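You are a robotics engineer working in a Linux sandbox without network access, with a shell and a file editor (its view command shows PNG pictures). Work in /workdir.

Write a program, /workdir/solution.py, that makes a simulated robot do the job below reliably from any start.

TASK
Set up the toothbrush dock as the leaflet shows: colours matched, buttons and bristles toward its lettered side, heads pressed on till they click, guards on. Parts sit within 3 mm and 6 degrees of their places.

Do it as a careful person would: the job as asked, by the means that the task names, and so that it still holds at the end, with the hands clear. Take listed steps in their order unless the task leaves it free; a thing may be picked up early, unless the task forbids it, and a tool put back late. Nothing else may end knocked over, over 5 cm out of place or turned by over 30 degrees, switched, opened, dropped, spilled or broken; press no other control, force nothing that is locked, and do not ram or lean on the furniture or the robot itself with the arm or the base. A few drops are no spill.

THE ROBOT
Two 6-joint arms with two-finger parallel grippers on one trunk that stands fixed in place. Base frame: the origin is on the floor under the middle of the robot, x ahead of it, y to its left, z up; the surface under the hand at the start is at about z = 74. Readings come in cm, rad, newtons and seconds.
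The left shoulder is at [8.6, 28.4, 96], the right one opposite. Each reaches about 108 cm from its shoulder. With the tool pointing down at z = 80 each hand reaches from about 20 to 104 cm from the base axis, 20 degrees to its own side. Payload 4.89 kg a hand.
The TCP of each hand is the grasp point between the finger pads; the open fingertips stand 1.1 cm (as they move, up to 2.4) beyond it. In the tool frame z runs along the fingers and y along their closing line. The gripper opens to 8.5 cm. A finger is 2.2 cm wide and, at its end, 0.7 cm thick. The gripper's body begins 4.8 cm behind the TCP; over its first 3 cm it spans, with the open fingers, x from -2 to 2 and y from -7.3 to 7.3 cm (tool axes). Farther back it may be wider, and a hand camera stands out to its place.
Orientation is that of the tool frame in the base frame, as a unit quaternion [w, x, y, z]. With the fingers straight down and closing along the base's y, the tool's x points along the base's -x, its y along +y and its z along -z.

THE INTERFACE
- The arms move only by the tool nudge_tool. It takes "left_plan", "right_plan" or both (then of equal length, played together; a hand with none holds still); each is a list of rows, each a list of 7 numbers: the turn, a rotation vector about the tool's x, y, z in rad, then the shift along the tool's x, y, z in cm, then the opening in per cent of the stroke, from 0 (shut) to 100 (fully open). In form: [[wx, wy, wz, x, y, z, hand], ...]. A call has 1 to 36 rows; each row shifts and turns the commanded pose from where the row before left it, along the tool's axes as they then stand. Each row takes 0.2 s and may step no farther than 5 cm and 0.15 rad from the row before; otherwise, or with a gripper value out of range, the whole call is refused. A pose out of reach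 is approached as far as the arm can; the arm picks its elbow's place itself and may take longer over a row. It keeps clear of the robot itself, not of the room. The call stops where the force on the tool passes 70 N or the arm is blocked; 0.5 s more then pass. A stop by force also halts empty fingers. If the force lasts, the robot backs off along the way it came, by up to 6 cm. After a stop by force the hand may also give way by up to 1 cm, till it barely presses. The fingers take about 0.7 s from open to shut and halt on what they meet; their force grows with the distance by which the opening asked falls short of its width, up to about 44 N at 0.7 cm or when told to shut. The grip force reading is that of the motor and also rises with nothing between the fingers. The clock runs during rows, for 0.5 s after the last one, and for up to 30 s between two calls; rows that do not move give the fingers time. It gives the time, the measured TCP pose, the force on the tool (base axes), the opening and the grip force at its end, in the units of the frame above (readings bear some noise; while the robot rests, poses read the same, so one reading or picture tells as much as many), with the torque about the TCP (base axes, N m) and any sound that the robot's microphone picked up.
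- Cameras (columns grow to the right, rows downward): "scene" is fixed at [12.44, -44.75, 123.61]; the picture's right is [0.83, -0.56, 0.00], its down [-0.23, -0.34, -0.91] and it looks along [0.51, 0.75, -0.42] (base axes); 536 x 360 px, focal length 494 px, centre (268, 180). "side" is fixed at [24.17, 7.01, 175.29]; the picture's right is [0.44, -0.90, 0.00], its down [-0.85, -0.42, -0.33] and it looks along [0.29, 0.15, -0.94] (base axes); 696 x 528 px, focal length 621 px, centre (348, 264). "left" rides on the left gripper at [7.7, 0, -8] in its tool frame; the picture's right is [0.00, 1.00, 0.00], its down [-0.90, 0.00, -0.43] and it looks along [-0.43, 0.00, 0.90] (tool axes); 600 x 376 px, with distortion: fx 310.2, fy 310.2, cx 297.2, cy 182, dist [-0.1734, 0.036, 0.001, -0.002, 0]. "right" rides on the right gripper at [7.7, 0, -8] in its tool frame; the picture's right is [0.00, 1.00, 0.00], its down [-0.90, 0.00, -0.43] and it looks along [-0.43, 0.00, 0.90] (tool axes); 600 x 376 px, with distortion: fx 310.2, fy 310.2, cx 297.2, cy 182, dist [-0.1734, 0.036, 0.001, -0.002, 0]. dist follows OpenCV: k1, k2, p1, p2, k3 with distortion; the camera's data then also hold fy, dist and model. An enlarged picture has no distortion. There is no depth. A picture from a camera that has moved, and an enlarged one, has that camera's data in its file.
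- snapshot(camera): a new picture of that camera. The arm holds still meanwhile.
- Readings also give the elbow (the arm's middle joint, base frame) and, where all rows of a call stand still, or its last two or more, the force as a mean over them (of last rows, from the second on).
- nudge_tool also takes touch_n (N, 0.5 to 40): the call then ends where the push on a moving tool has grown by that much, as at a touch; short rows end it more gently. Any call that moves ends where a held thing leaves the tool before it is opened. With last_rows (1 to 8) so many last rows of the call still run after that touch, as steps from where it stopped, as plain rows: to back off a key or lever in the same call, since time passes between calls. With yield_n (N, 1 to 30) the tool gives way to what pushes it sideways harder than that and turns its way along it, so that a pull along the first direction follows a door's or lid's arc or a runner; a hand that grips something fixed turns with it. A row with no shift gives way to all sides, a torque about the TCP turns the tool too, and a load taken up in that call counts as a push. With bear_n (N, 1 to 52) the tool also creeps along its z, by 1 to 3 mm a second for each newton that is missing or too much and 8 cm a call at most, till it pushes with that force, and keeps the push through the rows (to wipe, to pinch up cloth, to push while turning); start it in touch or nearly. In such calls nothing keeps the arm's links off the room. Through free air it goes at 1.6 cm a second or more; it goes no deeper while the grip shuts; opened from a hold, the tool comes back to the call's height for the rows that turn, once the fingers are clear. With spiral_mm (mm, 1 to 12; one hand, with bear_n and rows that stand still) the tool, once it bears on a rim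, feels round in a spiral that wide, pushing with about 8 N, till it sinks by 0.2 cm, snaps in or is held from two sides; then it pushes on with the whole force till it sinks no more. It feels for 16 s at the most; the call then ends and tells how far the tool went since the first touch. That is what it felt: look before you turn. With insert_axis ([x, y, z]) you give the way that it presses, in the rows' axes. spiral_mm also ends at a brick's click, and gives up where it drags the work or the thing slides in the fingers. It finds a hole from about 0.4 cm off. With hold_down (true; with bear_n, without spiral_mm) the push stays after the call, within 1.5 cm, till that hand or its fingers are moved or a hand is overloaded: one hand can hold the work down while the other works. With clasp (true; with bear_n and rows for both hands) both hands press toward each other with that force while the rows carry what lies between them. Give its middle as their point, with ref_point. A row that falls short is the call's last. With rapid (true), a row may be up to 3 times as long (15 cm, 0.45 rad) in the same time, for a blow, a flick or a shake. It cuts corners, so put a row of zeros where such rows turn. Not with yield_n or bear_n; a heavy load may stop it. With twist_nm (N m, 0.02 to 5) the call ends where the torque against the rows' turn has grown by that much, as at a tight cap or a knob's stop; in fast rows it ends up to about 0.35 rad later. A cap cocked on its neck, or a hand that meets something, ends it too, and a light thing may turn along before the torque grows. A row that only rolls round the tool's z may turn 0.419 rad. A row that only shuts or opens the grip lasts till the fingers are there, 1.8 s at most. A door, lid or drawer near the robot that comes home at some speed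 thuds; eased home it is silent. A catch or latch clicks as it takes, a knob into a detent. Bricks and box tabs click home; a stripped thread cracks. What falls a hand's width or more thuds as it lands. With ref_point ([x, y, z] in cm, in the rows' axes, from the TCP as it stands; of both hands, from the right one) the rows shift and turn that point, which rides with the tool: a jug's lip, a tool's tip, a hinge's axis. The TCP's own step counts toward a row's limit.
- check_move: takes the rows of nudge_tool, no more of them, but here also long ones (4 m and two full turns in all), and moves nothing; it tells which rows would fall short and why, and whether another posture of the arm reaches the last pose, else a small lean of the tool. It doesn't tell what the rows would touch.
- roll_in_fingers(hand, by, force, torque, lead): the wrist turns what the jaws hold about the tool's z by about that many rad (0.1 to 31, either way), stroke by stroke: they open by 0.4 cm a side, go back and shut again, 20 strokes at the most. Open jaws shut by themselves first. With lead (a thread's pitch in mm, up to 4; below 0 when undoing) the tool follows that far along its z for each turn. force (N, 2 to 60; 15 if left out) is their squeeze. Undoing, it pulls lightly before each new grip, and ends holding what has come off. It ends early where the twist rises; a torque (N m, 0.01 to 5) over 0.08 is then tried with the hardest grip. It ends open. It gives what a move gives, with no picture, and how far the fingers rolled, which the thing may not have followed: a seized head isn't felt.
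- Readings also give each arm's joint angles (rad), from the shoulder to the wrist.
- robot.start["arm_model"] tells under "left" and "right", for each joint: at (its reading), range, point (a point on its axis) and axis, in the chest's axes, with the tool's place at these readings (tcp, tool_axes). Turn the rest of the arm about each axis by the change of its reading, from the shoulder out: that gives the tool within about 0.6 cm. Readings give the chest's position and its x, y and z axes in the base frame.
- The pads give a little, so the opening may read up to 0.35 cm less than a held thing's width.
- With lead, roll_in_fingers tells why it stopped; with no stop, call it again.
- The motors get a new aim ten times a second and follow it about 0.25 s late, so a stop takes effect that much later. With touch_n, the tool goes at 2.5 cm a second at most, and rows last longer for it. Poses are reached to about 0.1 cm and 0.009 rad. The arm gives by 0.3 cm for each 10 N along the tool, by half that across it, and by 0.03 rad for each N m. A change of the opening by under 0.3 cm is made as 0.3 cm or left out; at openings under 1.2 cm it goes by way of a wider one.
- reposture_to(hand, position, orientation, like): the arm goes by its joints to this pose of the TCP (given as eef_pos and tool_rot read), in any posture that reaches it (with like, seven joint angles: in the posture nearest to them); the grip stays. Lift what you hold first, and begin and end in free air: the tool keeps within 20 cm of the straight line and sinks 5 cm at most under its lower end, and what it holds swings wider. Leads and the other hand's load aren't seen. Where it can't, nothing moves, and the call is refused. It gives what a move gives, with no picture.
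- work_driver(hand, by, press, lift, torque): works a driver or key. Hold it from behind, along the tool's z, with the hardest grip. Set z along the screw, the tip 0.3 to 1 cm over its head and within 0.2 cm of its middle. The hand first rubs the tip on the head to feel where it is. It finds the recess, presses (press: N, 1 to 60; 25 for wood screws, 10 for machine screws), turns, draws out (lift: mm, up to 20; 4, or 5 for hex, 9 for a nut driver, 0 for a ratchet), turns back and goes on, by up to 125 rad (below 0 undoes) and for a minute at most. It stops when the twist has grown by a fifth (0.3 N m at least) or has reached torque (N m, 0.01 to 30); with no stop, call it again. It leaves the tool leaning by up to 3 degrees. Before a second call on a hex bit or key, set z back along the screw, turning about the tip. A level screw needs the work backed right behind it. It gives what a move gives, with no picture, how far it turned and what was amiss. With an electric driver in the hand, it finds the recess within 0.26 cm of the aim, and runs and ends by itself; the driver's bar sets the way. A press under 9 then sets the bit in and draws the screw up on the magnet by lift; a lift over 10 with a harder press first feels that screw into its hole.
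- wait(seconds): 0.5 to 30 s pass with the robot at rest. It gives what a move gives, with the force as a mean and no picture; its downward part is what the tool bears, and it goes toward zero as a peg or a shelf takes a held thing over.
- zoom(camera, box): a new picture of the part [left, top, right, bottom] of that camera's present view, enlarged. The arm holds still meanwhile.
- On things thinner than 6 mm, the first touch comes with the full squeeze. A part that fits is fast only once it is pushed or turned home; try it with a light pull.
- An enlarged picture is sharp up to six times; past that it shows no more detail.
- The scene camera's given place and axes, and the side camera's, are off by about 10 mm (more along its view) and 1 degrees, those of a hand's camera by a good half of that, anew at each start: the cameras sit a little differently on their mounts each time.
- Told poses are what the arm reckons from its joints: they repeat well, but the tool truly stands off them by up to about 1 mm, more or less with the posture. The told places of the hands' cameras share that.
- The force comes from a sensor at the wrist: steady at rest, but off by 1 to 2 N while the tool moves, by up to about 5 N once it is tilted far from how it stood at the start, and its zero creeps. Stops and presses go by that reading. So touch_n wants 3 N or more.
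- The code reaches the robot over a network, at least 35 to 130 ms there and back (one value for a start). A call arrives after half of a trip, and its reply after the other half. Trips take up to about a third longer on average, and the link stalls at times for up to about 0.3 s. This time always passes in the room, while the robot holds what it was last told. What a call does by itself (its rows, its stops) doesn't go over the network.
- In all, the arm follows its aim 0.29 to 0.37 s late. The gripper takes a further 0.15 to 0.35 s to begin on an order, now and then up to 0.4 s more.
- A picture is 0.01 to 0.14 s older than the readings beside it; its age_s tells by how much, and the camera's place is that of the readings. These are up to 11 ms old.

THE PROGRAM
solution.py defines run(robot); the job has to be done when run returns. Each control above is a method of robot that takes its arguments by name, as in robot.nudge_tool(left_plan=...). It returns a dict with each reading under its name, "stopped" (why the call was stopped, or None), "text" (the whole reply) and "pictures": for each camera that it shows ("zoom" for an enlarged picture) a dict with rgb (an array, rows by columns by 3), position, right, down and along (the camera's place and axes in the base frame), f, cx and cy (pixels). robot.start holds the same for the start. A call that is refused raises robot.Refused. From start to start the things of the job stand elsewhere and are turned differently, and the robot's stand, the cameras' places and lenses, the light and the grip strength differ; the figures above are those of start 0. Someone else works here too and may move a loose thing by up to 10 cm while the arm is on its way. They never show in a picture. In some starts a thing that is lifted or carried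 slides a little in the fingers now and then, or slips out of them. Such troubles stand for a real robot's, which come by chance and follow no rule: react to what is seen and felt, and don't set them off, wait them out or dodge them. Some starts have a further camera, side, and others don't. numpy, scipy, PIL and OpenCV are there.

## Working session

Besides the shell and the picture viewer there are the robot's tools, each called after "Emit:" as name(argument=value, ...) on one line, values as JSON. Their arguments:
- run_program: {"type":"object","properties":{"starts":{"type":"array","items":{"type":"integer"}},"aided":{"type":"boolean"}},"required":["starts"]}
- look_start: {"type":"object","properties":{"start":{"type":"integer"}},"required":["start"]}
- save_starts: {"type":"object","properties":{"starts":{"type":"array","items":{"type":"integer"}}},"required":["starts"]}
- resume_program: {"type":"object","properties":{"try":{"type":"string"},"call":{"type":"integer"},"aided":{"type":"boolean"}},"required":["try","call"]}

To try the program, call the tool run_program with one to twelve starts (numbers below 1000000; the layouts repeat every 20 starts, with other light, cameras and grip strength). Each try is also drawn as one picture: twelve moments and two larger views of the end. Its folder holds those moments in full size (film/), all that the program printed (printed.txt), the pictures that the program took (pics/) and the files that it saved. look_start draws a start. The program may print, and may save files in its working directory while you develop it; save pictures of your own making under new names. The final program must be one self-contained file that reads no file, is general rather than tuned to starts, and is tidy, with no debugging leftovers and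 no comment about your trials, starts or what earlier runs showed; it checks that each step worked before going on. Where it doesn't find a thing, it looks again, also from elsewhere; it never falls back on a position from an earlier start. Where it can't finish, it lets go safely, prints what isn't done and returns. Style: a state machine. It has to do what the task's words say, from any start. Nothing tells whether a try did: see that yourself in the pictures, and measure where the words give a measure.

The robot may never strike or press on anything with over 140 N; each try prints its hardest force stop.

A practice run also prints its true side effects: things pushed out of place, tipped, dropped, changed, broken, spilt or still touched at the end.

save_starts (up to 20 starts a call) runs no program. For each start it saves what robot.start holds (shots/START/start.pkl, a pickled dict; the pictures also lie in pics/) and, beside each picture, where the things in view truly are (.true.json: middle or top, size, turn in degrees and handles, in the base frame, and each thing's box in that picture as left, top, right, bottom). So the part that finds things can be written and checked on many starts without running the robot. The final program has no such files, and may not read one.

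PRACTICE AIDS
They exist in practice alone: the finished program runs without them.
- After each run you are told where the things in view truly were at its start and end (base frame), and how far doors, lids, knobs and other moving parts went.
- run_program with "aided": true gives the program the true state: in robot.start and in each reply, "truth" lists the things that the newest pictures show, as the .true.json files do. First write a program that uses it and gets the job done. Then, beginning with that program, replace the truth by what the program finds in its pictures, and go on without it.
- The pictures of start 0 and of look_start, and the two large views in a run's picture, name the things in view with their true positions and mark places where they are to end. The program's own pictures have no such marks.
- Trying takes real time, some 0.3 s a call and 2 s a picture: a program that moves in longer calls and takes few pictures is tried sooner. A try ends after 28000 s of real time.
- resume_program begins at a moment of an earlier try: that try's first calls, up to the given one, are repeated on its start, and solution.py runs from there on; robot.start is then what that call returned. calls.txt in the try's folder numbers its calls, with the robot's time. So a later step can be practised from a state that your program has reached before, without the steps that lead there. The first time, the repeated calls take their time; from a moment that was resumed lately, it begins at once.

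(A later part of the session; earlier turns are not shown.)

```bash
cd /workdir; cat src/f_survey.py src/g_plan.py src/h_bench.py
```

```text
# -------------------------------------------------------------------------------------- survey

CELL = 0.25
GRID = np.stack(np.meshgrid(np.arange(28, 108, CELL), np.arange(-50, 100, CELL), indexing="ij"), -1)
DOCK_BODY = block((-4.5, 4.5), (-12.5, 12.5), (-DOCK_HEIGHT, 0))
# Heights on a part's axis at which it is looked for.
SPINES = {"handle": (3.0, 5.0, 7.0, 10.0, 12.0), "ring": (0.6,), "head": (1.0, 2.5, 4.5, 6.0, 7.0),
          "guard": (1.3,)}


def disc(radius):
    reach = np.arange(-int(radius), int(radius) + 1)
    return (np.hypot(reach, reach[:, None]) <= radius).astype(np.uint8)


def opened(image, radius):
    """The image without what is bright and narrower than twice the radius."""
    return cv2.morphologyEx(image, cv2.MORPH_OPEN, disc(radius))


def offset(chart, way):
    """The chart with the value from some way off at each cell."""
    return cv2.warpAffine(chart, np.array([[1, 0, -way[1] / CELL], [0, 1, -way[0] / CELL]]), chart.shape[::-1])


def largest_patch(mask):
    count, labels, stats, _ = cv2.connectedComponentsWithStats(mask.astype(np.uint8))
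    return labels == 1 + (stats[1:, cv2.CC_STAT_AREA].argmax() if count > 1 else 0)


def best_poses(charts, poses, least, apart):
    """From one chart of scores for each pose: the best places as (score, pose there), best first."""
    charts = np.array(charts)
    best = charts.max(0)
    while best.max() > least:
        row, column = np.unravel_index(best.argmax(), best.shape)
        yield best[row, column], shift(*GRID[row, column]) @ poses[charts[:, row, column].argmax()]
        best[norm(GRID - GRID[row, column], axis=2) < apart] = 0


def free_pixels(view, known=()):
    """1 where neither the hand nor the known things cover the view."""
    solids = [placed(pose, piece.points) for pose, piece in view.hand()]
    for part in known:
        body = [DOCK_BODY] if part.kind == "dock" else [piece.points for piece in part.shape]
        solids += [placed(part.pose, points) for points in body]
    free = np.ones(view.raw.shape[:2], np.float32)
    for points in solids:
        corners = cv2.convexHull(view.project(points).round().astype(np.int32))
        cv2.fillConvexPoly(free, corners, 0)
        cv2.polylines(free, [corners], True, 0, int(0.5 * view.scale(points.mean(0))) + 1)
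    free[[0, -1]] = free[:, [0, -1]] = 0
    return free


def stands_out(view, colour):
    """How much each pixel looks like a small thing of a colour."""
    if colour != "white":
        return view.tint(colour)
    pale = view.rgb.min(2)
    return ramp(pale / (opened(pale, view.f / 22) + 0.05), 1.08, 1.35) * ramp(view.hsv[1], 0.4, 0.2)


class Survey:
    """Wide views of the table, laid over each other on level planes."""

    def __init__(self, views):
        self.views = views

    def charter(self, layer, known=()):
        """A function that charts a layer of the views at a height, as a mean over those that see it."""
        masks = [free_pixels(view, known)[..., None] for view in self.views]
        stacks = [np.dstack([np.atleast_3d(layer(view)) * mask, mask]) for view, mask in zip(self.views, masks)]

        def chart(height):
            points = np.dstack([GRID, np.full(GRID.shape[:2], height)])
            total = sum(sample(stack, view.project(points)) for view, stack in zip(self.views, stacks))
            return np.squeeze(total[..., :-1] / (total[..., -1:] + 0.6))

        return chart

    def docks(self):
        """Poses at which the four coloured marks may lie on a white ground, best first."""
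        height = TABLE + DOCK_HEIGHT
        band = disc(SOCKET_MARK / CELL) - np.pad(disc(1.5 / CELL), 2).astype(np.float32)
        white = cv2.blur(self.charter(lambda view: view.tint("white"))(height), (5, 5))
        marks = {colour: cv2.filter2D(self.charter(lambda view: view.tint("pale " + colour))(height), -1,
                                      band / band.sum()) for colour in COLOURS}
        poses = [shift(z=height) @ turn("z", angle) for angle in range(0, 360, 4)]
        charts = [np.prod([offset(marks[c], placed(pose, SOCKETS[c])) for c in COLOURS], 0).clip(0) ** 0.25
                  * np.min([offset(white, placed(pose, (x, y, 0))) for x in (-3, 3) for y in (-6, 0, 6)], 0)
                  for pose in poses]
        return [(score, Part("dock", None, pose)) for score, pose in islice(best_poses(charts, poses, 0.05, 8), 3)]

    def ground(self, dock):
        """A chart of the table's top in front of the leaflet, and balls that fill the leaflet."""
        table = dock.pose[2, 3] - DOCK_HEIGHT
        wood = self.charter(lambda view: view.tint("wood"))(table) > 0.6
        top = np.zeros(wood.shape, np.uint8)
        cv2.fillConvexPoly(top, cv2.convexHull(cv2.findNonZero(opened(wood.astype(np.uint8), 2.5 / CELL))), 1)
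        paper = self.charter(lambda view: ramp(view.hsv[1], 0.14, 0.08) * ramp(view.hsv[2], 0.4, 0.55), [dock])(table)
        paper = ((paper > 0.5) & (GRID[..., 0] > dock.pose[0, 3] + 5)).astype(np.uint8)
        sheet = largest_patch(opened(cv2.morphologyEx(paper, cv2.MORPH_CLOSE, disc(2 / CELL)) * top, 2 / CELL))
        foot = [GRID[sheet[:, n].argmax(), n] for n in np.flatnonzero(sheet.any(0))[::10]]
        leaflet = [(x + 2 + 0.4 * z, y, table + z, 2.0) for x, y in foot for z in np.arange(1, 28, 2.5)]
        top[np.maximum.accumulate(sheet)] = 0
        return top, np.array(leaflet).reshape(-1, 4)

    def bare(self, top, table, known):
        """A chart of how far each place on the table lies from any edge or rim."""
        middle = np.r_[GRID[top > 0].mean(0), table]
        plain = self.charter(lambda view: view.clutter(middle), known)(table + TRAY) < 0.3
        return cv2.distanceTransform(plain * cv2.erode(top, disc(2 / CELL), borderValue=0), cv2.DIST_L2, 5) * CELL

    def parts(self, kind, colour, known, table, top):
        """Where a part may stand or lie, as (score, part), best first."""
        tint = colour or {"head": "white", "guard": "yellow"}[kind]
        chart = self.charter(lambda view: stands_out(view, tint), known)

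        free = cv2.erode(top, disc(1 / CELL))
        for part in known:
            if part.kind == "handle" and kind != "ring":
                free[norm(GRID - part.middle[:2], axis=2) < 4] = 0

        def level(height):
            soft = cv2.GaussianBlur(chart(table + 0.3 + height), (0, 0), 0.4 / CELL)
            return (soft - opened(soft, 2.5 / CELL)) * free

        poses, charts = [shift(z=table + 0.3)], [np.min([level(height) for height in SPINES[kind]], 0)]
        if len(SPINES[kind]) > 1:
            radius = BALLS[kind][0, 3]
            low = level(radius)
            for angle in range(0, 180, 6):
                poses.append(shift(z=table + 0.3 + radius) @ turn("z", angle) @ turn("y", 90)
                             @ shift(z=-np.mean(SPINES[kind])))
                along = [offset(low, placed(poses[-1], height * UP)) for height in SPINES[kind]]
                charts.append(0.35 * (np.min(along, 0) + np.mean(along, 0)))
        return [(score, Part(kind, colour, pose)) for score, pose in islice(best_poses(charts, poses, 0.1, 2.5), 12)]


# ------------------------------------------------------------------------------------ planning

HOVER = 4.2
# How each kind is held: the height on its axis, how far the fingertips reach past it, the angle between
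# the ways to close on it, how far the hand may lean while it stands, and how far aside it may be held.
Hold = namedtuple("Hold", "height past spacing lean asides")
HOLDS = {"handle": Hold(10.3, 1.0, 15, 20, (0,)), "ring": Hold(0.4, 0.25, 15, 10, (0, -0.5, 0.5)),
         "head": Hold(6.5, 1.1, 180, 40, (0,)), "guard": Hold(1.6, 0.7, 90, 40, (0, -0.5, 0.5))}
Grasp = namedtuple("Grasp", "cost part tool gap rise")
Goal = namedtuple("Goal", "cost part socket")


def route(start, goal, gap, balls, floor, lowest, load=None):
    """Poses to go through from start to goal: up to the lowest clear height, across and down."""
    ends = clearance([start, goal], gap, balls, floor, load)
    best, best_room = None, -np.inf
    near = norm(start[:3, 3] - goal[:3, 3]) < 16
    for height in [0] * bool(near) + list(np.arange(lowest, 113, 3.0)):
        stops = [start, raised(start, height), raised(goal, height), goal] if height else [start, goal]
        poses = np.vstack([between(a, b) for a, b in zip(stops, stops[1:])])
        away = norm(poses[:, None, :3, 3] - np.array([start[:3, 3], goal[:3, 3]]), axis=2)
        asked = np.minimum((ends - 0.2 + 0.1 * away).min(1), 2.5)
        room = (clearance(poses, gap, balls, floor, load) - asked).min()
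        if room > best_room:
            best, best_room = stops[1:], room
        if room >= 0:
            break
    return best, best_room


def viewpoints(target, distance, bearings, slants, mount, gap, balls, floor, load):
    """Tool poses that show the target clear of the balls, as (cost, bearing, pose), best first."""
    options = []
    for bearing, slant, farther in product(bearings, slants, (0, 4, 9)):
        lean = slant - np.clip(slant, 18, 38)
        eye = placed(frame(target) @ turn("z", bearing) @ turn("y", slant), (0, 0, distance + farther))
        pose = turn("z", bearing) @ turn("y", lean) @ DOWN
        pose[:3, 3] = eye - placed(pose, mount[:3, 3])
        sight, offsets = unit(eye - target), balls[:, :3] - target
        along = offsets @ sight
        blocked = (along > 2) & (norm(offsets - along[:, None] * sight, axis=1) < balls[:, 3] + 1.2)
        options.append((farther / 6 + abs(slant - slants[0]) / 15 + 3 * blocked.any(), bearing, pose))
    poses = np.array([pose for _, _, pose in options])
    room, roll = clearance(poses, gap, balls, floor, load), posture(poses)[1]
    return sorted(((cost + abs(r) / 3 + 2 * ramp(free, 3, 1), bearing, pose)
                   for (cost, bearing, pose), free, r in zip(options, room, roll) if free > 1),
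                  key=lambda option: option[0])


def awkwardness(tools, gap, balls, floor, rise):
    """The cost of working at each tool pose, coming from above; infinite where it can't be done."""
    tools = np.array(tools)
    room = np.min([clearance(shift(z=height) @ tools, gap, balls, floor) for height in (0, rise / 2, rise)], 0)
    lean = np.degrees(np.arccos(np.clip(-tools[:, 2, 2], -1, 1)))
    cost = lean / 12 + (lean / 25) ** 2 + abs(posture(tools)[1]) / 4 + 4 * ramp(room, 1.5, 0.1) ** 2
    return np.where(room > 0.1, cost, np.inf)


def footprint(tool, width, gap):
    """Places that the two fingertips pass over while they close."""
    sides = np.linspace(width / 2 + 0.3, gap / 2 + 1.0, 6)
    points = list(product(np.linspace(-1.2, 1.2, 9), np.r_[sides, -sides], [fingertip(gap)]))
    return placed(tool, points)[:, :2]


def grasps(part, balls, floor, roughness):
    """The ways to take a part, cheapest first. Roughness tells how uneven the ground is at places."""
    hold, axis = HOLDS[part.kind], part.pose[:3, 2]
    if abs(axis[2]) > 0.7:
        bearings = heading(part.pose) + np.arange(0, 360, hold.spacing)
    else:
        bearings = np.degrees(np.arctan2(axis[1], axis[0])) + np.array([0, 180])
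    most = hold.lean if axis[2] > 0.7 else 60
    place, points, options = frame(placed(part.pose, hold.height * UP)), part.points, []
    for bearing, lean, aside in product(bearings, range(-most, most + 1, 5), hold.asides):
        tool = place @ turn("z", bearing) @ turn("y", lean) @ DOWN @ shift(aside, 0, hold.past - 2.4)
        lowest = placed(tool, [(-1.1, 0, 2.42), (1.1, 0, 2.42)])[:, 2].min()
        tool[2, 3] += max(floor + 0.15 - lowest, 0)
        width = np.ptp(points @ tool[:3, 1])
        for margin in (1.6, 0.9):
            cost = abs(aside) + 1.6 - margin + 2 * (part.kind == "handle" and tool[:3, 0] @ part.pose[:3, 0] < 0.65)
            if lowest < floor + 1.6:
                cost += 25 * roughness(footprint(tool, width, width + margin)).mean()
            rise = max(points[:, 2].max() + 1.5 - lowest, 5)
            cost += awkwardness([tool], width + margin, balls, floor, rise)[0]
            options.append(Grasp(cost, part, tool, width + margin, rise))
    return sorted((grasp for grasp in options if grasp.cost < np.inf), key=lambda grasp: grasp.cost)


# --------------------------------------------------------------------------------------- bench

# The turns about its own axis that leave a part the same.
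SYMMETRY = {"handle": 360, "ring": 15, "head": 360, "guard": 180}
STANDS = {"handle": "holder", "head": "peg"}  # what these parts stand on in their trays


def sort_of(kind, socket):
    """The kind and colour of the part that belongs at a socket."""
    return kind, socket if kind in COLOURED else None


def apart(one, other):
    """The level distance between two parts."""
    return norm((one.middle - other.middle)[:2])


def sits(part, seat, shifted=0.27, angle=4.5):
    """Whether a part lies within this distance and angle of its seat."""
    error = inv(seat.pose) @ part.pose
    turned = 0 if part.kind == "ring" else heading(error)
    if part.kind == "guard":
        turned = wrapped(2 * turned) / 2
    return norm(part.middle - seat.middle) < shifted and abs(turned) < angle and error[2, 2] > np.cos(np.radians(angle))


class Bench:
    """What is known of the table and of the things on it."""

    def __init__(self):
        self.dock = None
        self.done, self.tried = set(), set()  # places (kind, socket) that are filled, or perhaps filled
        self.loose, self.guesses = {}, {}  # parts with the views of them; places still to be looked at
        self.stands, self.snags = [], np.zeros((0, 2))
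        self.bare, self.leaflet = None, None

    @property
    def table(self):
        return self.dock.pose[2, 3] - DOCK_HEIGHT

    @property
    def floor(self):
        return self.table + TRAY

    @property
    def missing(self):
        return [place for place in product(STEPS, COLOURS) if place not in self.done]

    @property
    def step(self):
        return self.missing[0][0] if self.missing else None

    @property
    def wanted(self):
        """How many parts of each kind and colour have yet to be found."""
        needed = Counter(sort_of(*place) for place in self.missing)
        return needed - Counter((part.kind, part.colour) for part in self.loose)

    @property
    def fitted(self):
        return [self.seat(*place) for place in sorted(self.done)]

    def seat(self, kind, socket):
        pose = self.dock.pose @ frame(SOCKETS[socket] - SOCKET_DEPTH * UP) @ SEATS[kind]
        return Part(*sort_of(kind, socket), pose)

    def chart(self, survey):
        """Takes from a survey where the parts may be and where the table is bare."""
        top, self.leaflet = survey.ground(self.dock)
        self.loose, self.guesses, known = {}, {}, [self.dock, *self.fitted]
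        for (kind, colour), count in self.wanted.items():
            self.guesses[kind, colour] = [part for _, part in survey.parts(kind, colour, known, self.table, top)]
            known += self.guesses[kind, colour][:count]
        self.bare = survey.bare(top, self.table, known)

    def add(self, part, views):
        """Takes note of a loose part, unless it is known already."""
        if all(norm(part.middle - other.middle) > 1.2 for other in self.loose):
            self.loose[part] = views
            if part.kind in STANDS and part.upright and abs(part.floor - self.floor) < 0.3:
                self.stands.append(balls_of(STANDS[part.kind], part.pose))
        self.tried = {place for place in self.tried if self.wanted[sort_of(*place)]}

    def balls(self, *spared):
        """All that is in the hand's way, but for what stands at the places of the spared parts."""
        guessed = [part for key, count in self.wanted.items() for part in self.guesses.get(key, [])[:count]]
        unchecked = [self.seat(*place) for place in self.tried]
        balls = [self.leaflet, balls_of("dock", self.dock.pose)]
        for parts, doubt in (([*self.fitted, *unchecked, *self.loose], 0), (guessed, 1)):
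            balls += [balls_of(part.kind, part.pose) + (0, 0, 0, doubt) for part in parts
                      if all(apart(part, other) > 1.2 for other in spared)]
        return np.vstack(balls + self.stands)

    def roughness(self, part):
        """A function that tells how likely a rim or the like is at places round a loose part."""
        views = self.loose[part]
        layers = [np.where(free_pixels(view, [part]), view.clutter(part.middle), 0.3).astype(np.float32)
                  for view in views]

        def rough(places):
            points = np.c_[places, np.full(len(places), part.floor + 0.6)][None]
            seen = np.min([sample(layer, view.project(points))[0] for view, layer in zip(views, layers)], 0)
            return np.maximum(seen, (norm(places[:, None] - self.snags, axis=2) < 0.15).any(1) / 2)

        return rough

    def socket_goals(self, held):
        """The places in the dock that a part may take."""
        sockets = [socket for kind, socket in self.missing
                   if sort_of(kind, socket) == (held.kind, held.colour) and (kind, socket) not in self.tried]
        return [Goal(0, held.at(self.seat(held.kind, socket).pose @ turn("z", angle)), socket)
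                for socket in sockets for angle in range(0, 360, SYMMETRY[held.kind])]

    def rest_goals(self, part):
        """Places on the bare table to put a part down on, upright if it can be, for a better grasp."""
        places, bare = GRID[::12, ::12].reshape(-1, 2), self.bare[::12, ::12].ravel()
        balls = self.balls(part)
        room = (norm(places[:, None] - balls[:, :2], axis=2) - balls[:, 3]).min(1)
        costs = (3 * ramp(bare, 7, 2.5) + 3 * ramp(room, 12, 3) + abs(norm(places - SHOULDER[:2], axis=1) - 62) / 10
                 + 100 * ((bare < 2.5) | (room < 3)))
        attitudes = [(0, turn("z", heading(self.dock.pose)))]
        if part.pose[2, 2] < -0.7:
            attitudes += [(10, turn(axis, angle)) for axis in "xy" for angle in (90, -90)]
        if not part.upright:
            attitudes.append((25, frame(rotation=part.pose[:3, :3])))
        goals = []
        for n, (cost, attitude), angle in product(np.argsort(costs)[:8], attitudes, range(-180, 180, 30)):
            rest = part.at(turn("z", angle) @ attitude)
            pose = frame([*places[n] - rest.middle[:2], self.table - rest.floor]) @ rest.pose
            goals.append(Goal(20 + cost + costs[n] + abs(angle) / 120, part.at(pose), None))
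        return [goal for goal in goals if goal.cost < 100]

    def best_goal(self, goals, held, gap, taken=()):
        """The cheapest of the goals for a part that lies thus in the tool frame, or None."""
        best = None
        for socket in {goal.socket for goal in goals}:
            group = [goal for goal in goals if goal.socket == socket]
            balls = self.balls(*taken, *([group[0].part] if socket else []))
            tools = [goal.part.pose @ inv(held.pose) for goal in group]
            costs = awkwardness(tools, gap, balls, self.table, HOVER + 1) + [goal.cost for goal in group]
            if costs.min() < (best.cost if best else np.inf):
                best = group[costs.argmin()]._replace(cost=costs.min())
        return best

    def best_grasp(self):
        """The cheapest way to bring a loose part nearer to its place, or None."""
        options = {part: grasps(part, self.balls(part), part.floor, self.roughness(part)) for part in self.loose}
        for find_goals in (self.socket_goals, self.rest_goals):
            best = None
            for part, ways in options.items():
                goals = find_goals(part)
                for grasp in ways:
                    if best and grasp.cost + min(goal.cost for goal in goals) >= best.cost:
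                        break
                    goal = self.best_goal(goals, part.at(inv(grasp.tool) @ part.pose), grasp.gap, [part])
                    if goal and (not best or grasp.cost + goal.cost < best.cost):
                        best = grasp._replace(cost=grasp.cost + goal.cost)
            if best:
                return best
        return None
```

```bash
cd /workdir; cat src/i_job.py; cat dev/debug.py dev/lib.py dev/ed.py dev/f.sh dev/s.py
```

```text
# ----------------------------------------------------------------------------------------- job

SURVEY_HEIGHT = 108
SURVEY_PLACES = ((50, -5), (50, 15), (50, 35), (50, 55), (64, 55), (64, 35), (64, 15), (64, -5))
SURVEY_CHANGES = ((0, 0, 180), (-4, 10, 140), (-4, -8, 220))  # shift and bearing, from survey to survey
CALIBRATION_VIEWS = ((180, 30), (90, 55), (90, 5), (-90, 5), (-90, 55), (180, 55), (30, 30))
# A part that touches no higher than this above its seat has found its way on.
ENTERED = {"handle": 1.2, "ring": 0.45, "head": 1.65, "guard": 0.7}
MOST_TROUBLES, MOST_PICKS = 14, 36


def around(points, margin):
    return block(*np.c_[points.min(0) - margin, points.max(0) + margin])


def unseen_side(part, views):
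    """Bearings from which a part has yet to be seen to know which way it faces; or None."""
    axis = part.pose[:3, 2]
    if abs(axis[2]) < 0.7:
        sides, within = [axis, -axis], 40
    else:
        sides, within = [part.pose[:3, 0]] if part.kind == "handle" else [], 45
    seen = np.array([unit((view.camera[:3, 3] - part.middle)[:2]) for view in views])
    for side in sides:
        if (seen @ unit(side[:2])).max() < np.cos(np.radians(within)):
            return [np.degrees(np.arctan2(side[1], side[0])) + angle for angle in range(-30, 31, 15)]
    return None


class Job:
    """The state machine. Each state does one thing, checks it and gives the next state."""

    def __init__(self, robot):
        self.robot, self.arm, self.bench = robot, Arm(robot), Bench()
        self.eye = Eye(robot, self.arm)
        self.calibrated, self.overview, self.counts = False, None, Counter()
        self.grasp, self.held, self.goal = None, None, None  # the held part's pose is in the tool frame
        self.clicked, self.faults = set(), []

    def run(self):
        state = self.start
        while state:
            try:
                state = state()
            except (Trouble, self.robot.Refused) as trouble:
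                print(f"{state.__name__}: {trouble}")
                self.counts["troubles"] += 1
                state = {self.give_up: self.finish, self.finish: None}.get(state, self.recover)

    # Moving and looking

    @property
    def load(self):
        return balls_of(self.held.kind, self.held.pose) if self.held else None

    def go(self, goal, *spared):
        balls = self.bench.balls(*spared)
        stops, room = route(self.arm.aim, goal, self.arm.gap, balls, self.bench.table, 96, self.load)
        if room < -0.5:
            raise Trouble("there is no clear way")
        self.arm.move(*stops, step=3 if self.held else 4)

    def look_from(self, points, distance, bearings, slants):
        """The view of some points from the best of the bearings and slants, with its bearing; or None."""
        options = viewpoints((points.min(0) + points.max(0)) / 2, distance, bearings, slants, self.eye.mount,
                             self.arm.gap, self.bench.balls(), self.bench.floor, self.load)
        if not options:
            return None
        self.go(options[0][2])
        return self.eye.picture(points, self.held), options[0][1]

    def look_twice(self, points, distance, slants, bearing=None):
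        """Two views of some points from different sides; the first from about the bearing, if it can be."""
        if bearing is None:
            bearing = SURVEY_CHANGES[(self.counts["surveys"] - 1) % len(SURVEY_CHANGES)][2]
        first = (self.look_from(points, distance, bearing + np.r_[-40:41:20], slants)
                 or self.look_from(points, distance, bearing + np.r_[60:301:20], slants))
        if not first:
            return []
        view, bearing = first
        second = (self.look_from(points, distance, bearing + np.r_[60:121:20, -120:-59:20], slants)
                  or self.look_from(points, distance, bearing + np.r_[30, -30, 150, -150], slants))
        return [view, second[0]] if second else [view]

    def inspect(self, guess, reach, heights, bearing=None):
        """Looks closely for a part about the guess. Gives the part and the views of it, or None."""
        tall = guess.kind == "handle"
        points, distance = around(guess.points, 1.2 if tall else 2.3), 27 if tall else 21
        slants = (45, 38, 55) if tall else (35, 25, 45, 55)
        others = [part for part in [*self.bench.fitted, *self.bench.loose] if apart(part, guess) < 20]
        views = self.look_twice(points, distance, slants, bearing)
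        for _ in range(4):
            match = views and recognise(guess, views, reach, heights, others)
            if not match or not match.good:
                return None
            part = match.part
            bearings = unseen_side(part, views)
            seen = bearings and self.look_from(points, distance, bearings, (50, 40))
            if not seen:
                break
            views.append(seen[0])
        return part, views

    def measure_held(self, view):
        """Finds how the part lies in the fingers. Gives its pose in the view."""
        view.held = None
        match, slid = in_fingers(self.held, view)
        if not match.good:
            raise Trouble(f"the {self.held} is not seen in the fingers")
        view.held = self.held.at(inv(view.tool) @ match.part.pose)
        if slid:
            self.held = view.held
        return match.part.pose

    def measure_seat(self, view):
        """Finds the seat for the held part from what it is to go on."""
        kind, socket = self.held.kind, self.goal.socket
        base = self.bench.dock if kind == "handle" else self.bench.seat("head" if kind == "guard" else "handle", socket)
        others = [part for part in self.bench.fitted if apart(part, self.goal.part) > 1]
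        if kind == "head":
            base.kind = "ringed handle"
        play = SLIDING * (1, 1, 1, 1, 1, 1e-3 if kind in ("ring", "head") else 0.02)
        above = self.goal.part.floor - (3 if kind in ("ring", "head") else 5.3)
        match = locate([base], [view], 0.7, (0,), play, others=others, above=above)
        if not match.good:
            raise Trouble(f"the {base} is not where it was")
        return match.part.pose @ inv(base.pose) @ self.goal.part.pose

    def line_up(self, aside):
        """Brings the held part right over its seat. Gives the pose that the tool has once it is seated."""
        for _ in range(4):
            lower_end = self.held.at(np.eye(4)).points
            lower_end = placed(self.arm.pose @ self.held.pose, lower_end[lower_end[:, 2] < 9.5])
            below = self.goal.part.pose[:3, 3] + [(0, 0, 2.4)] if self.held.kind == "handle" else \
                self.goal.part.pose[:3, 3] + [(0, 0, -1.5), (0, 0, 2)]
            points = np.vstack([around(lower_end, 0.8), around(below, 3 if self.held.kind == "handle" else 1.8)])
            view = self.eye.picture(points, self.held)
            pose, seat = self.measure_held(view), self.measure_seat(view)
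            wanted = frame(HOVER * UP + aside * unit(view.tool[:3, 0] * (1, 1, 0))) @ seat
            error = untwist(inv(wanted) @ pose)
            if norm(error[:2]) < 0.07 and norm(error[3:]) < 0.025:
                break
            self.arm.move(wanted @ inv(pose) @ self.arm.aim, step=1)
        return seat @ inv(view.held.pose)

    def let_go(self):
        """Opens the fingers and draws them up clear of the part."""
        part = self.held.at(self.arm.pose @ self.held.pose)
        self.arm.grip(self.grasp.gap)
        self.held = None
        rise = max(part.points[:, 2].max() + 4 - self.arm.aim[2, 3], 4)
        self.arm.move(shift(z=rise) @ self.arm.aim, step=1.2)
        return part

    # States

    def start(self):
        self.arm.park_other()
        return self.survey

    def survey(self):
        """Looks over the whole table, each time from other places."""
        dx, dy, bearing = SURVEY_CHANGES[self.counts["surveys"] % len(SURVEY_CHANGES)]
        self.counts["surveys"] += 1
        self.arm.move(raised(self.arm.aim, SURVEY_HEIGHT))
        views = []
        for x, y in SURVEY_PLACES:
            self.arm.move(shift(x + dx, y + dy, SURVEY_HEIGHT) @ turn("z", bearing) @ DOWN, step=4)
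            views.append(self.eye.picture(held=self.held))
        if not self.calibrated:
            self.eye.balance(views)
        self.overview = Survey(views)
        return self.find_dock

    def find_dock(self):
        docks = self.overview.docks()
        if not docks:
            raise Trouble("the dock is not in sight")
        self.bench.dock = docks[0][1]
        self.bench.chart(self.overview)
        return self.measure_dock if self.calibrated else self.calibrate

    def calibrate(self):
        """Looks at the dock from all round, to learn its place and how the camera sits on the hand."""
        dock = self.bench.dock
        points = placed(dock.pose, block((-5, 5), (-14, 14), (0, 0)))
        looks = [self.look_from(points, 27, (bearing, bearing - 20, bearing + 20), (slant,))
                 for bearing, slant in CALIBRATION_VIEWS]
        views = [seen[0] for seen in looks if seen]
        if len(views) < 4 or self.eye.calibrate(dock, views) > 0.05:
            self.eye.error = np.eye(4)
            raise Trouble("the views of the dock do not agree")
        self.calibrated = True
        self.bench.level = dock.pose[2, 3]
        self.bench.chart(self.overview)
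        return self.take_stock

    def measure_dock(self):
        dock = self.bench.dock
        views = self.look_twice(placed(dock.pose, block((-5, 5), (-14, 14), (0, 0))), 36, (25, 15, 35))
        guess = dock.at(shift(z=self.bench.level - dock.pose[2, 3]) @ dock.pose)
        match = views and locate([guess], views, 1.2, (0,), SLIDING, others=self.bench.fitted)
        if not match or not match.good:
            raise Trouble("the dock is not where it seemed to be")
        self.bench.dock = match.part
        return self.carry if self.held else self.check

    def take_stock(self):
        """Looks closely at the places where the parts for the present step may be."""
        bench = self.bench
        if not bench.step:
            return self.review
        for key in [key for key in bench.wanted if key[0] == bench.step]:
            guesses = bench.guesses.get(key, [])
            while guesses and bench.wanted[key]:
                found = self.inspect(guesses[0], 1.3, (-0.3, 0.3))
                del guesses[0]
                if found:
                    bench.add(*found)
        if not bench.loose:
            raise Trouble(f"no {bench.step} is found")
        return self.choose

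    def choose(self):
        self.counts["picks"] += 1
        if self.counts["picks"] > MOST_PICKS:
            return self.give_up
        self.grasp = self.bench.best_grasp()
        if not self.grasp:
            raise Trouble(f"no {self.bench.step} can be reached")
        return self.approach

    def approach(self):
        """Comes over the chosen part and makes sure that it is still there."""
        _, part, tool, gap, rise = self.grasp
        self.arm.grip(gap)
        self.go(shift(z=rise) @ tool, part)
        view = self.eye.picture(around(part.points, 1.5))
        above = part.floor + 2.5 if part.kind == "handle" and part.upright else -np.inf
        play = SLIDING * (1, 1, 1, 1, 1, 1e-3 if part.kind == "ring" else 0.05)
        others = [other for other in [*self.bench.fitted, *self.bench.loose] if other is not part]
        match = locate([part], [view], 0.5, (0,), play, others=others, above=above)
        if not match.good:
            raise Trouble(f"the {part} is not where it was")
        tool = frame(match.part.middle - part.middle) @ tool
        part.pose = match.part.pose
        self.arm.move(shift(z=rise) @ tool @ inv(view.tool) @ self.arm.aim, step=1)
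        return self.pick

    def pick(self):
        _, part, tool, gap, rise = self.grasp
        width = np.ptp(part.points @ tool[:3, 1])
        if self.arm.lower(rise, step=0.5) and self.arm.pose[2, 3] > tool[2, 3] + 0.3:
            self.bench.snags = np.vstack([self.bench.snags, footprint(tool, width, gap)])
            self.arm.move(shift(z=rise) @ self.arm.aim, step=1)
            return self.choose
        self.arm.grip(0)
        if not width / 2 < self.arm.gap < width + 0.4:
            self.arm.grip(gap)
            raise Trouble(f"the fingers did not close on the {part}")
        self.held = squared(part.at(inv(self.eye.picture().tool) @ part.pose))
        self.goal = None
        del self.bench.loose[part]
        self.arm.move(shift(z=3) @ self.arm.aim, step=0.5)
        self.arm.move(shift(z=rise - 3) @ self.arm.aim, step=1.5)
        self.counts["misses"] = 0
        return self.carry

    def carry(self):
        """Takes the held part over its place, or else over a bare spot where it can be grasped anew."""
        bench, held, gap = self.bench, self.held, self.grasp.gap
        self.goal = self.counts["misses"] < 2 and bench.best_goal(bench.socket_goals(held), held, gap)
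        self.goal = self.goal or bench.best_goal(bench.rest_goals(self.grasp.part), held, gap)
        if not self.goal:
            raise Trouble(f"there is no place for the {held}")
        self.go(shift(z=HOVER) @ self.goal.part.pose @ inv(held.pose))
        return self.insert if self.goal.socket else self.put_down

    def insert(self):
        kind = self.held.kind
        for aside in (0, 0, 0.15, -0.15, 0.3, -0.3):
            seated, start = self.line_up(aside)[2, 3], self.arm.aim
            self.arm.lower(self.arm.pose[2, 3] - seated + 0.3, touch=8 if kind == "head" else 4)
            if self.arm.pose[2, 3] - seated < ENTERED[kind]:
                return self.press if kind == "head" else self.release
            self.arm.move(start, step=1)
        self.counts["misses"] += 2
        return self.carry

    def press(self):
        if self.arm.press(55):
            self.clicked.add(("head", self.goal.socket))
            return self.release
        self.counts["misses"] += 1
        self.arm.move(shift(z=HOVER) @ self.arm.aim, step=0.5)
        return self.carry

    def release(self):
        self.bench.tried.add((self.held.kind, self.goal.socket))
        self.let_go()
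        return self.check

    def put_down(self):
        if not self.arm.lower(HOVER + 0.6):
            raise Trouble("the table is not felt")
        part = self.let_go()
        self.bench.guesses[part.kind, part.colour].insert(0, part.at(shift(z=0.3) @ part.pose))
        return self.take_stock

    def check(self):
        """Looks whether the parts that were brought to the dock sit in their places."""
        bench = self.bench
        for place in sorted(bench.tried):
            seat = bench.seat(*place)
            found = self.inspect(seat, 0.6, (0, 0.7, 1.4, 2.1), heading(seat.pose) if seat.kind == "handle" else None)
            if found:
                bench.tried.discard(place)
                if sits(found[0], seat) or place in self.clicked:
                    bench.done.add(place)
                else:
                    bench.add(*found)
        return self.take_stock

    def review(self):
        """Looks over the finished brushes, since work on one part may have moved another."""
        bench, self.faults = self.bench, []
        self.counts["reviews"] += 1
        for socket in COLOURS:
            seats = [bench.seat(kind, socket) for kind in STEPS]
            upper = placed(seats[0].pose, block((-1.5, 1.5), (-1.5, 1.5), (7.5, 22.7)))
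            views = self.look_twice(upper, 26, (50, 42, 58), heading(bench.dock.pose))
            for seat in seats if views else []:
                others = [part for part in bench.fitted if part.kind != seat.kind or apart(part, seat) > 1]
                play = LEVEL * (1, 1, 1, 1, 1, 1e-3 if seat.kind in ("ring", "head") else 1)
                match = locate([seat], views, 0.4, (0,), play, others=others, above=bench.dock.pose[2, 3])
                if not (match.good and sits(match.part, seat, 0.3, 6)):
                    self.faults.append((seat.kind, socket))
        if self.counts["reviews"] == 1 and any(kind == "guard" for kind, _ in self.faults):
            bench.tried = {place for place in self.faults if place[0] == "guard"}
            bench.done -= bench.tried
            return self.check
        return self.finish

    def recover(self):
        """Takes note of what the hand still holds, and begins again with a look round."""
        self.arm.aim = self.arm.pose
        if self.held and self.arm.gap < 0.3:
            if self.goal and self.goal.socket:
                self.bench.tried.add((self.held.kind, self.goal.socket))
            self.held = None
        if not self.held and self.arm.opening == 0:
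            self.arm.grip(3)
        return self.survey if self.counts["troubles"] < MOST_TROUBLES else self.give_up

    def give_up(self):
        """Sets down whatever the hand holds."""
        if self.held:
            lying = self.held.at(self.arm.pose @ self.held.pose)
            goal = self.bench.best_goal(self.bench.rest_goals(lying), self.held, self.grasp.gap)
            if goal:
                self.go(shift(z=HOVER) @ goal.part.pose @ inv(self.held.pose))
            if self.arm.lower(self.held.at(self.arm.pose @ self.held.pose).floor - self.bench.table + 0.6):
                self.let_go()
        return self.finish

    def finish(self):
        """Takes the hand clear and tells what is not done."""
        for kind, socket in sorted({*self.bench.missing, *self.faults}):
            print(f"Not done: the {kind} at the {socket} socket is not in its place.")
        self.arm.play(between(self.arm.aim, raised(self.arm.aim, SURVEY_HEIGHT + 4), 3))
        return None


def run(robot):
    Job(robot).run()


# ---- development hooks
import pickle, time, os, traceback
np.set_printoptions(precision=2, suppress=True, linewidth=200)
DBG = dict(n=0, calls=0, job=None)
def _draw(view, parts, text, **kw):
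    im = np.clip(view.raw * view.eye.gains * 230, 0, 255).astype('u1').copy()
    for p in parts:
        for u in view.project(outline(p, view, .1, **kw).points):
            cv2.circle(im, (int(u[0] * 8), int(u[1] * 8)), 6, (255, 0, 0) if p.colour != 'orange' else (0, 0, 255), -1, cv2.LINE_AA, 3)
    cv2.putText(im, text, (4, 18), 0, .55, (255, 0, 255), 2); return im
def _pose(P):
    return f"{P[:3,3]} y{heading(P):.1f} t{np.degrees(np.arccos(np.clip(P[2,2],-1,1))):.1f}"
def _pack(v): return (dict(rgb=v.raw,f=v.f,cx=v.centre[0],cy=v.centre[1],position=v.told[:3,3],right=v.told[:3,0],down=v.told[:3,1],along=v.told[:3,2]),v.gap,None if v.held is None else (v.held.kind,v.held.colour,v.held.pose))
def _truth(p):
    T = [t for t in DBG.get('truth', []) if p.kind in t['name'].split()[-1]]
    if not T: return ''
    c = p.middle - (0, 0, 1.8) * np.array(p.kind == 'dock'); t = min(T, key=lambda t: norm(np.array(t['centre']) - c))
    return f" | T{np.array(t['centre'])-c} y{t['yaw']-90:.0f} t{t['tilt']}"
def _note(tag, guess, views, m, extra, **kw):
    DBG['n'] += 1; n = DBG['n']; e = DBG['job'].eye
    print(f"   #{n} {tag} {m.part} {_pose(m.part.pose)} d{(m.part.middle-guess.middle)} e{m.edges:.2f} c{m.colour:.2f} ev{m.evidence:.0f}{'' if m.good else ' BAD'}{_truth(m.part)}")
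    cv2.imwrite(f"f{n:03d}.jpg", np.hstack([_draw(v, [m.part], f"{n} {tag}", **kw) for v in views])[:, :, ::-1])
    pickle.dump(dict(tag=tag, guess=(guess.kind, guess.colour, guess.pose), pose=m.part.pose, views=[_pack(v) for v in views], eye=(e.mount, e.error, e.gains),
                     others=[(p.kind, p.colour, p.pose) for p in kw.get('others', ())], extra=extra), open(f"f{n:03d}.pkl", 'wb'))
_locate, _recognise = locate, recognise
def locate(guesses, views, reach, heights, play, basis=None, **o):
    import sys
    m = _locate(guesses, views, reach, heights, play, basis, **o); who = sys._getframe(1).f_code.co_name
    if who in ('approach', 'measure_seat', 'measure_dock', 'review'):
        _note(who, guesses[0], views, m, (reach, heights, play, basis, o.get('above')), **o)
    return m
def recognise(guess, views, reach, heights, others):
    m = _recognise(guess, views, reach, heights, others); _note('recognise', guess, views, m, (reach, heights), others=others); return m
class Counted:
    def __init__(s, r): s.r = r; s.start = r.start; s.Refused = r.Refused
    def __getattr__(s, k):
        def f(**kw):
            DBG['calls'] += 1; r = getattr(s.r, k)(**kw)
            if 'truth' in r and r.get('pictures'): DBG['truth'] = r['truth']
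            if r.get('heard'): print('   heard', r['heard'], r['left_eef_pos'], r['left_force'])
            if r['stopped']: print('   stop', r['stopped'][:75], r['left_eef_pos'], r['left_force'])
            return r
        return f
def _save(job, name):
    b = job.bench; P = lambda p: p and (p.kind, p.colour, p.pose)
    pickle.dump(dict(state=name, done=b.done, tried=b.tried, dock=P(b.dock), level=getattr(b, 'level', None), stands=b.stands, eye=(job.eye.mount, job.eye.error, job.eye.gains, job.eye.pictures, job.eye.lens),
                     aim=job.arm.aim, opening=job.arm.opening, held=P(job.held), calibrated=job.calibrated), open(f"s{DBG['calls']:04d}.pkl", 'wb'))
def _wrap(name):
    f = getattr(Job, name)
    def g(self):
        print(f"[{DBG['calls']} t{self.arm.reply['time_s']:.0f} cpu{time.process_time():.0f}] {name}")
        if name in ('take_stock', 'recover'): _save(self, name)
        r = f(self)
        if name == 'choose' and self.grasp: q = self.grasp; print(f"   {q.part} cost {q.cost:.1f} gap {q.gap:.1f} tool {_pose(q.tool@DOWN)} rel {(inv(q.tool)@q.part.pose)[:3,3]}")
        if name == 'pick' and self.held: print(f"   gap {self.arm.gap} held {_pose(DOWN@self.held.pose)}")
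        if name == 'carry': print(f"   to {self.goal.socket} {_pose(self.goal.part.pose)} cost {self.goal.cost:.1f}")
        if name == 'calibrate': print('   ', untwist(self.eye.error), _pose(self.bench.dock.pose))
        if name == 'find_dock':
            e = self.eye; pickle.dump(([_pack(v) for v in self.overview.views], (e.mount, e.error, e.gains), self.bench.done), open(f"survey{self.counts['surveys']}.pkl", 'wb'))
        return r
    g.__name__ = name; setattr(Job, name, g)
for _n in 'start survey find_dock calibrate measure_dock take_stock choose approach pick carry insert press release put_down check review recover give_up finish'.split(): _wrap(_n)
_in = in_fingers
def in_fingers(held, view):
    m, slid = _in(held, view)
    _note('SLID' if slid else 'held', held.at(view.tool @ held.pose), [view], m, held.pose)
    print('       in tool', _pose(DOWN @ inv(view.tool) @ m.part.pose)); return m, slid
_lu = Job.line_up
def _line(self, aside):
    r = _lu(self, aside); print('   seated tool', r[:3, 3]); return r
Job.line_up = _line
def run(robot):
    job = DBG['job'] = Job(Counted(robot))
    if 'HOOK' in globals(): HOOK(job)
    job.run()
import sys,glob,pickle,time
sys.path[:0]=['/workdir','/workdir/dev']
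from mont import mont
exec(''.join(open(f).read() for f in sorted(glob.glob('/workdir/src/[a-z]_*.py'))))
_src=open('/workdir/dev/collect.py').read(); exec(_src[:_src.index('def run')])
np.set_printoptions(precision=3,suppress=True,linewidth=200)
class FakeEye(Eye):
    def __init__(s): s.error=np.eye(4); s.gains=np.full(3,1/255,'f4')
def load(run):
    rec,T=pickle.load(open(glob.glob(f'/workdir/runs/{run}*/rec.pkl')[0],'rb'))
    eye=FakeEye(); V={}
    ms=[inv(r[3])@camera_pose(r[1]) for r in rec]; eye.mount=ms[0]@twist(np.mean([untwist(inv(ms[0])@m) for m in ms],0))
    for tag,pic,gap,pose,aim in rec: V.setdefault(tag,[]).append(View(pic,gap,None,eye)); V[tag][-1].aim=aim
    eye.balance(V['survey']); parts=truth_parts(T); dock=[p for p in parts if p.kind=='dock'][0]
    true=dock.pose.copy(); eye.rms=eye.calibrate(dock,V['cal']); eye.off=dock.pose@inv(true)
    return eye,V,parts,dock
def draw(view,parts,text='',**kw):
    im=np.clip(view.raw*view.eye.gains*230,0,255).astype('u1').copy()
    for p in parts:
        l=outline(p,view,.1,**kw)
        for u in view.project(l.points): cv2.circle(im,(int(u[0]*8),int(u[1]*8)),8,(255,0,0) if p.colour!='orange' else (0,0,255),-1,cv2.LINE_AA,3)
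    cv2.putText(im,text,(4,18),0,.6,(255,0,255),2); return im
def sub(f,a,b):
    f='/workdir/'+f; s=open(f).read(); assert s.count(a)==1,(f,a,s.count(a)); open(f,'w').write(s.replace(a,b))
def cut(f,a,b,new):
    f='/workdir/'+f; s=open(f).read(); i=s.index(a); j=s.index(b,i) if b else len(s); open(f,'w').write(s[:i]+new+s[j:])
#!/bin/bash
# f.sh RUN COLS SCALE n n n
r=$(ls -d /workdir/runs/$1*|head -1); c=$2; s=$3; shift 3; python3 /workdir/mont.py $c $s $(for n in "$@"; do printf "$r/f%03d.jpg " $n; done)
import sys,glob,re
# short summary of runs: s.py 015 [pattern]
for r in sorted(glob.glob(f'/workdir/runs/{sys.argv[1]}*')):
    L=open(r+'/printed.txt').read().split('\n'); st=[l for l in L if l.startswith('[')]
    cnt=lambda n:sum(l.endswith('] '+n) for l in st)
    print('==',r.split('/')[-1],st[-1] if st else '','picks',cnt('pick'),'surveys',cnt('survey'),'lineups',sum('seated tool' in l for l in L))
    for i,l in enumerate(L):
        if l and not l.startswith(('[',' ')) or 'BAD' in l or 'SLID' in l or ('heard' in l and 'snap' not in l) or l.endswith(('put_down','give_up')) or ('stop' in l and 'as much as' not in l) or l.startswith('  File'):
            print('  ',i,re.sub(r'\s+',' ',l)[:165])
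```

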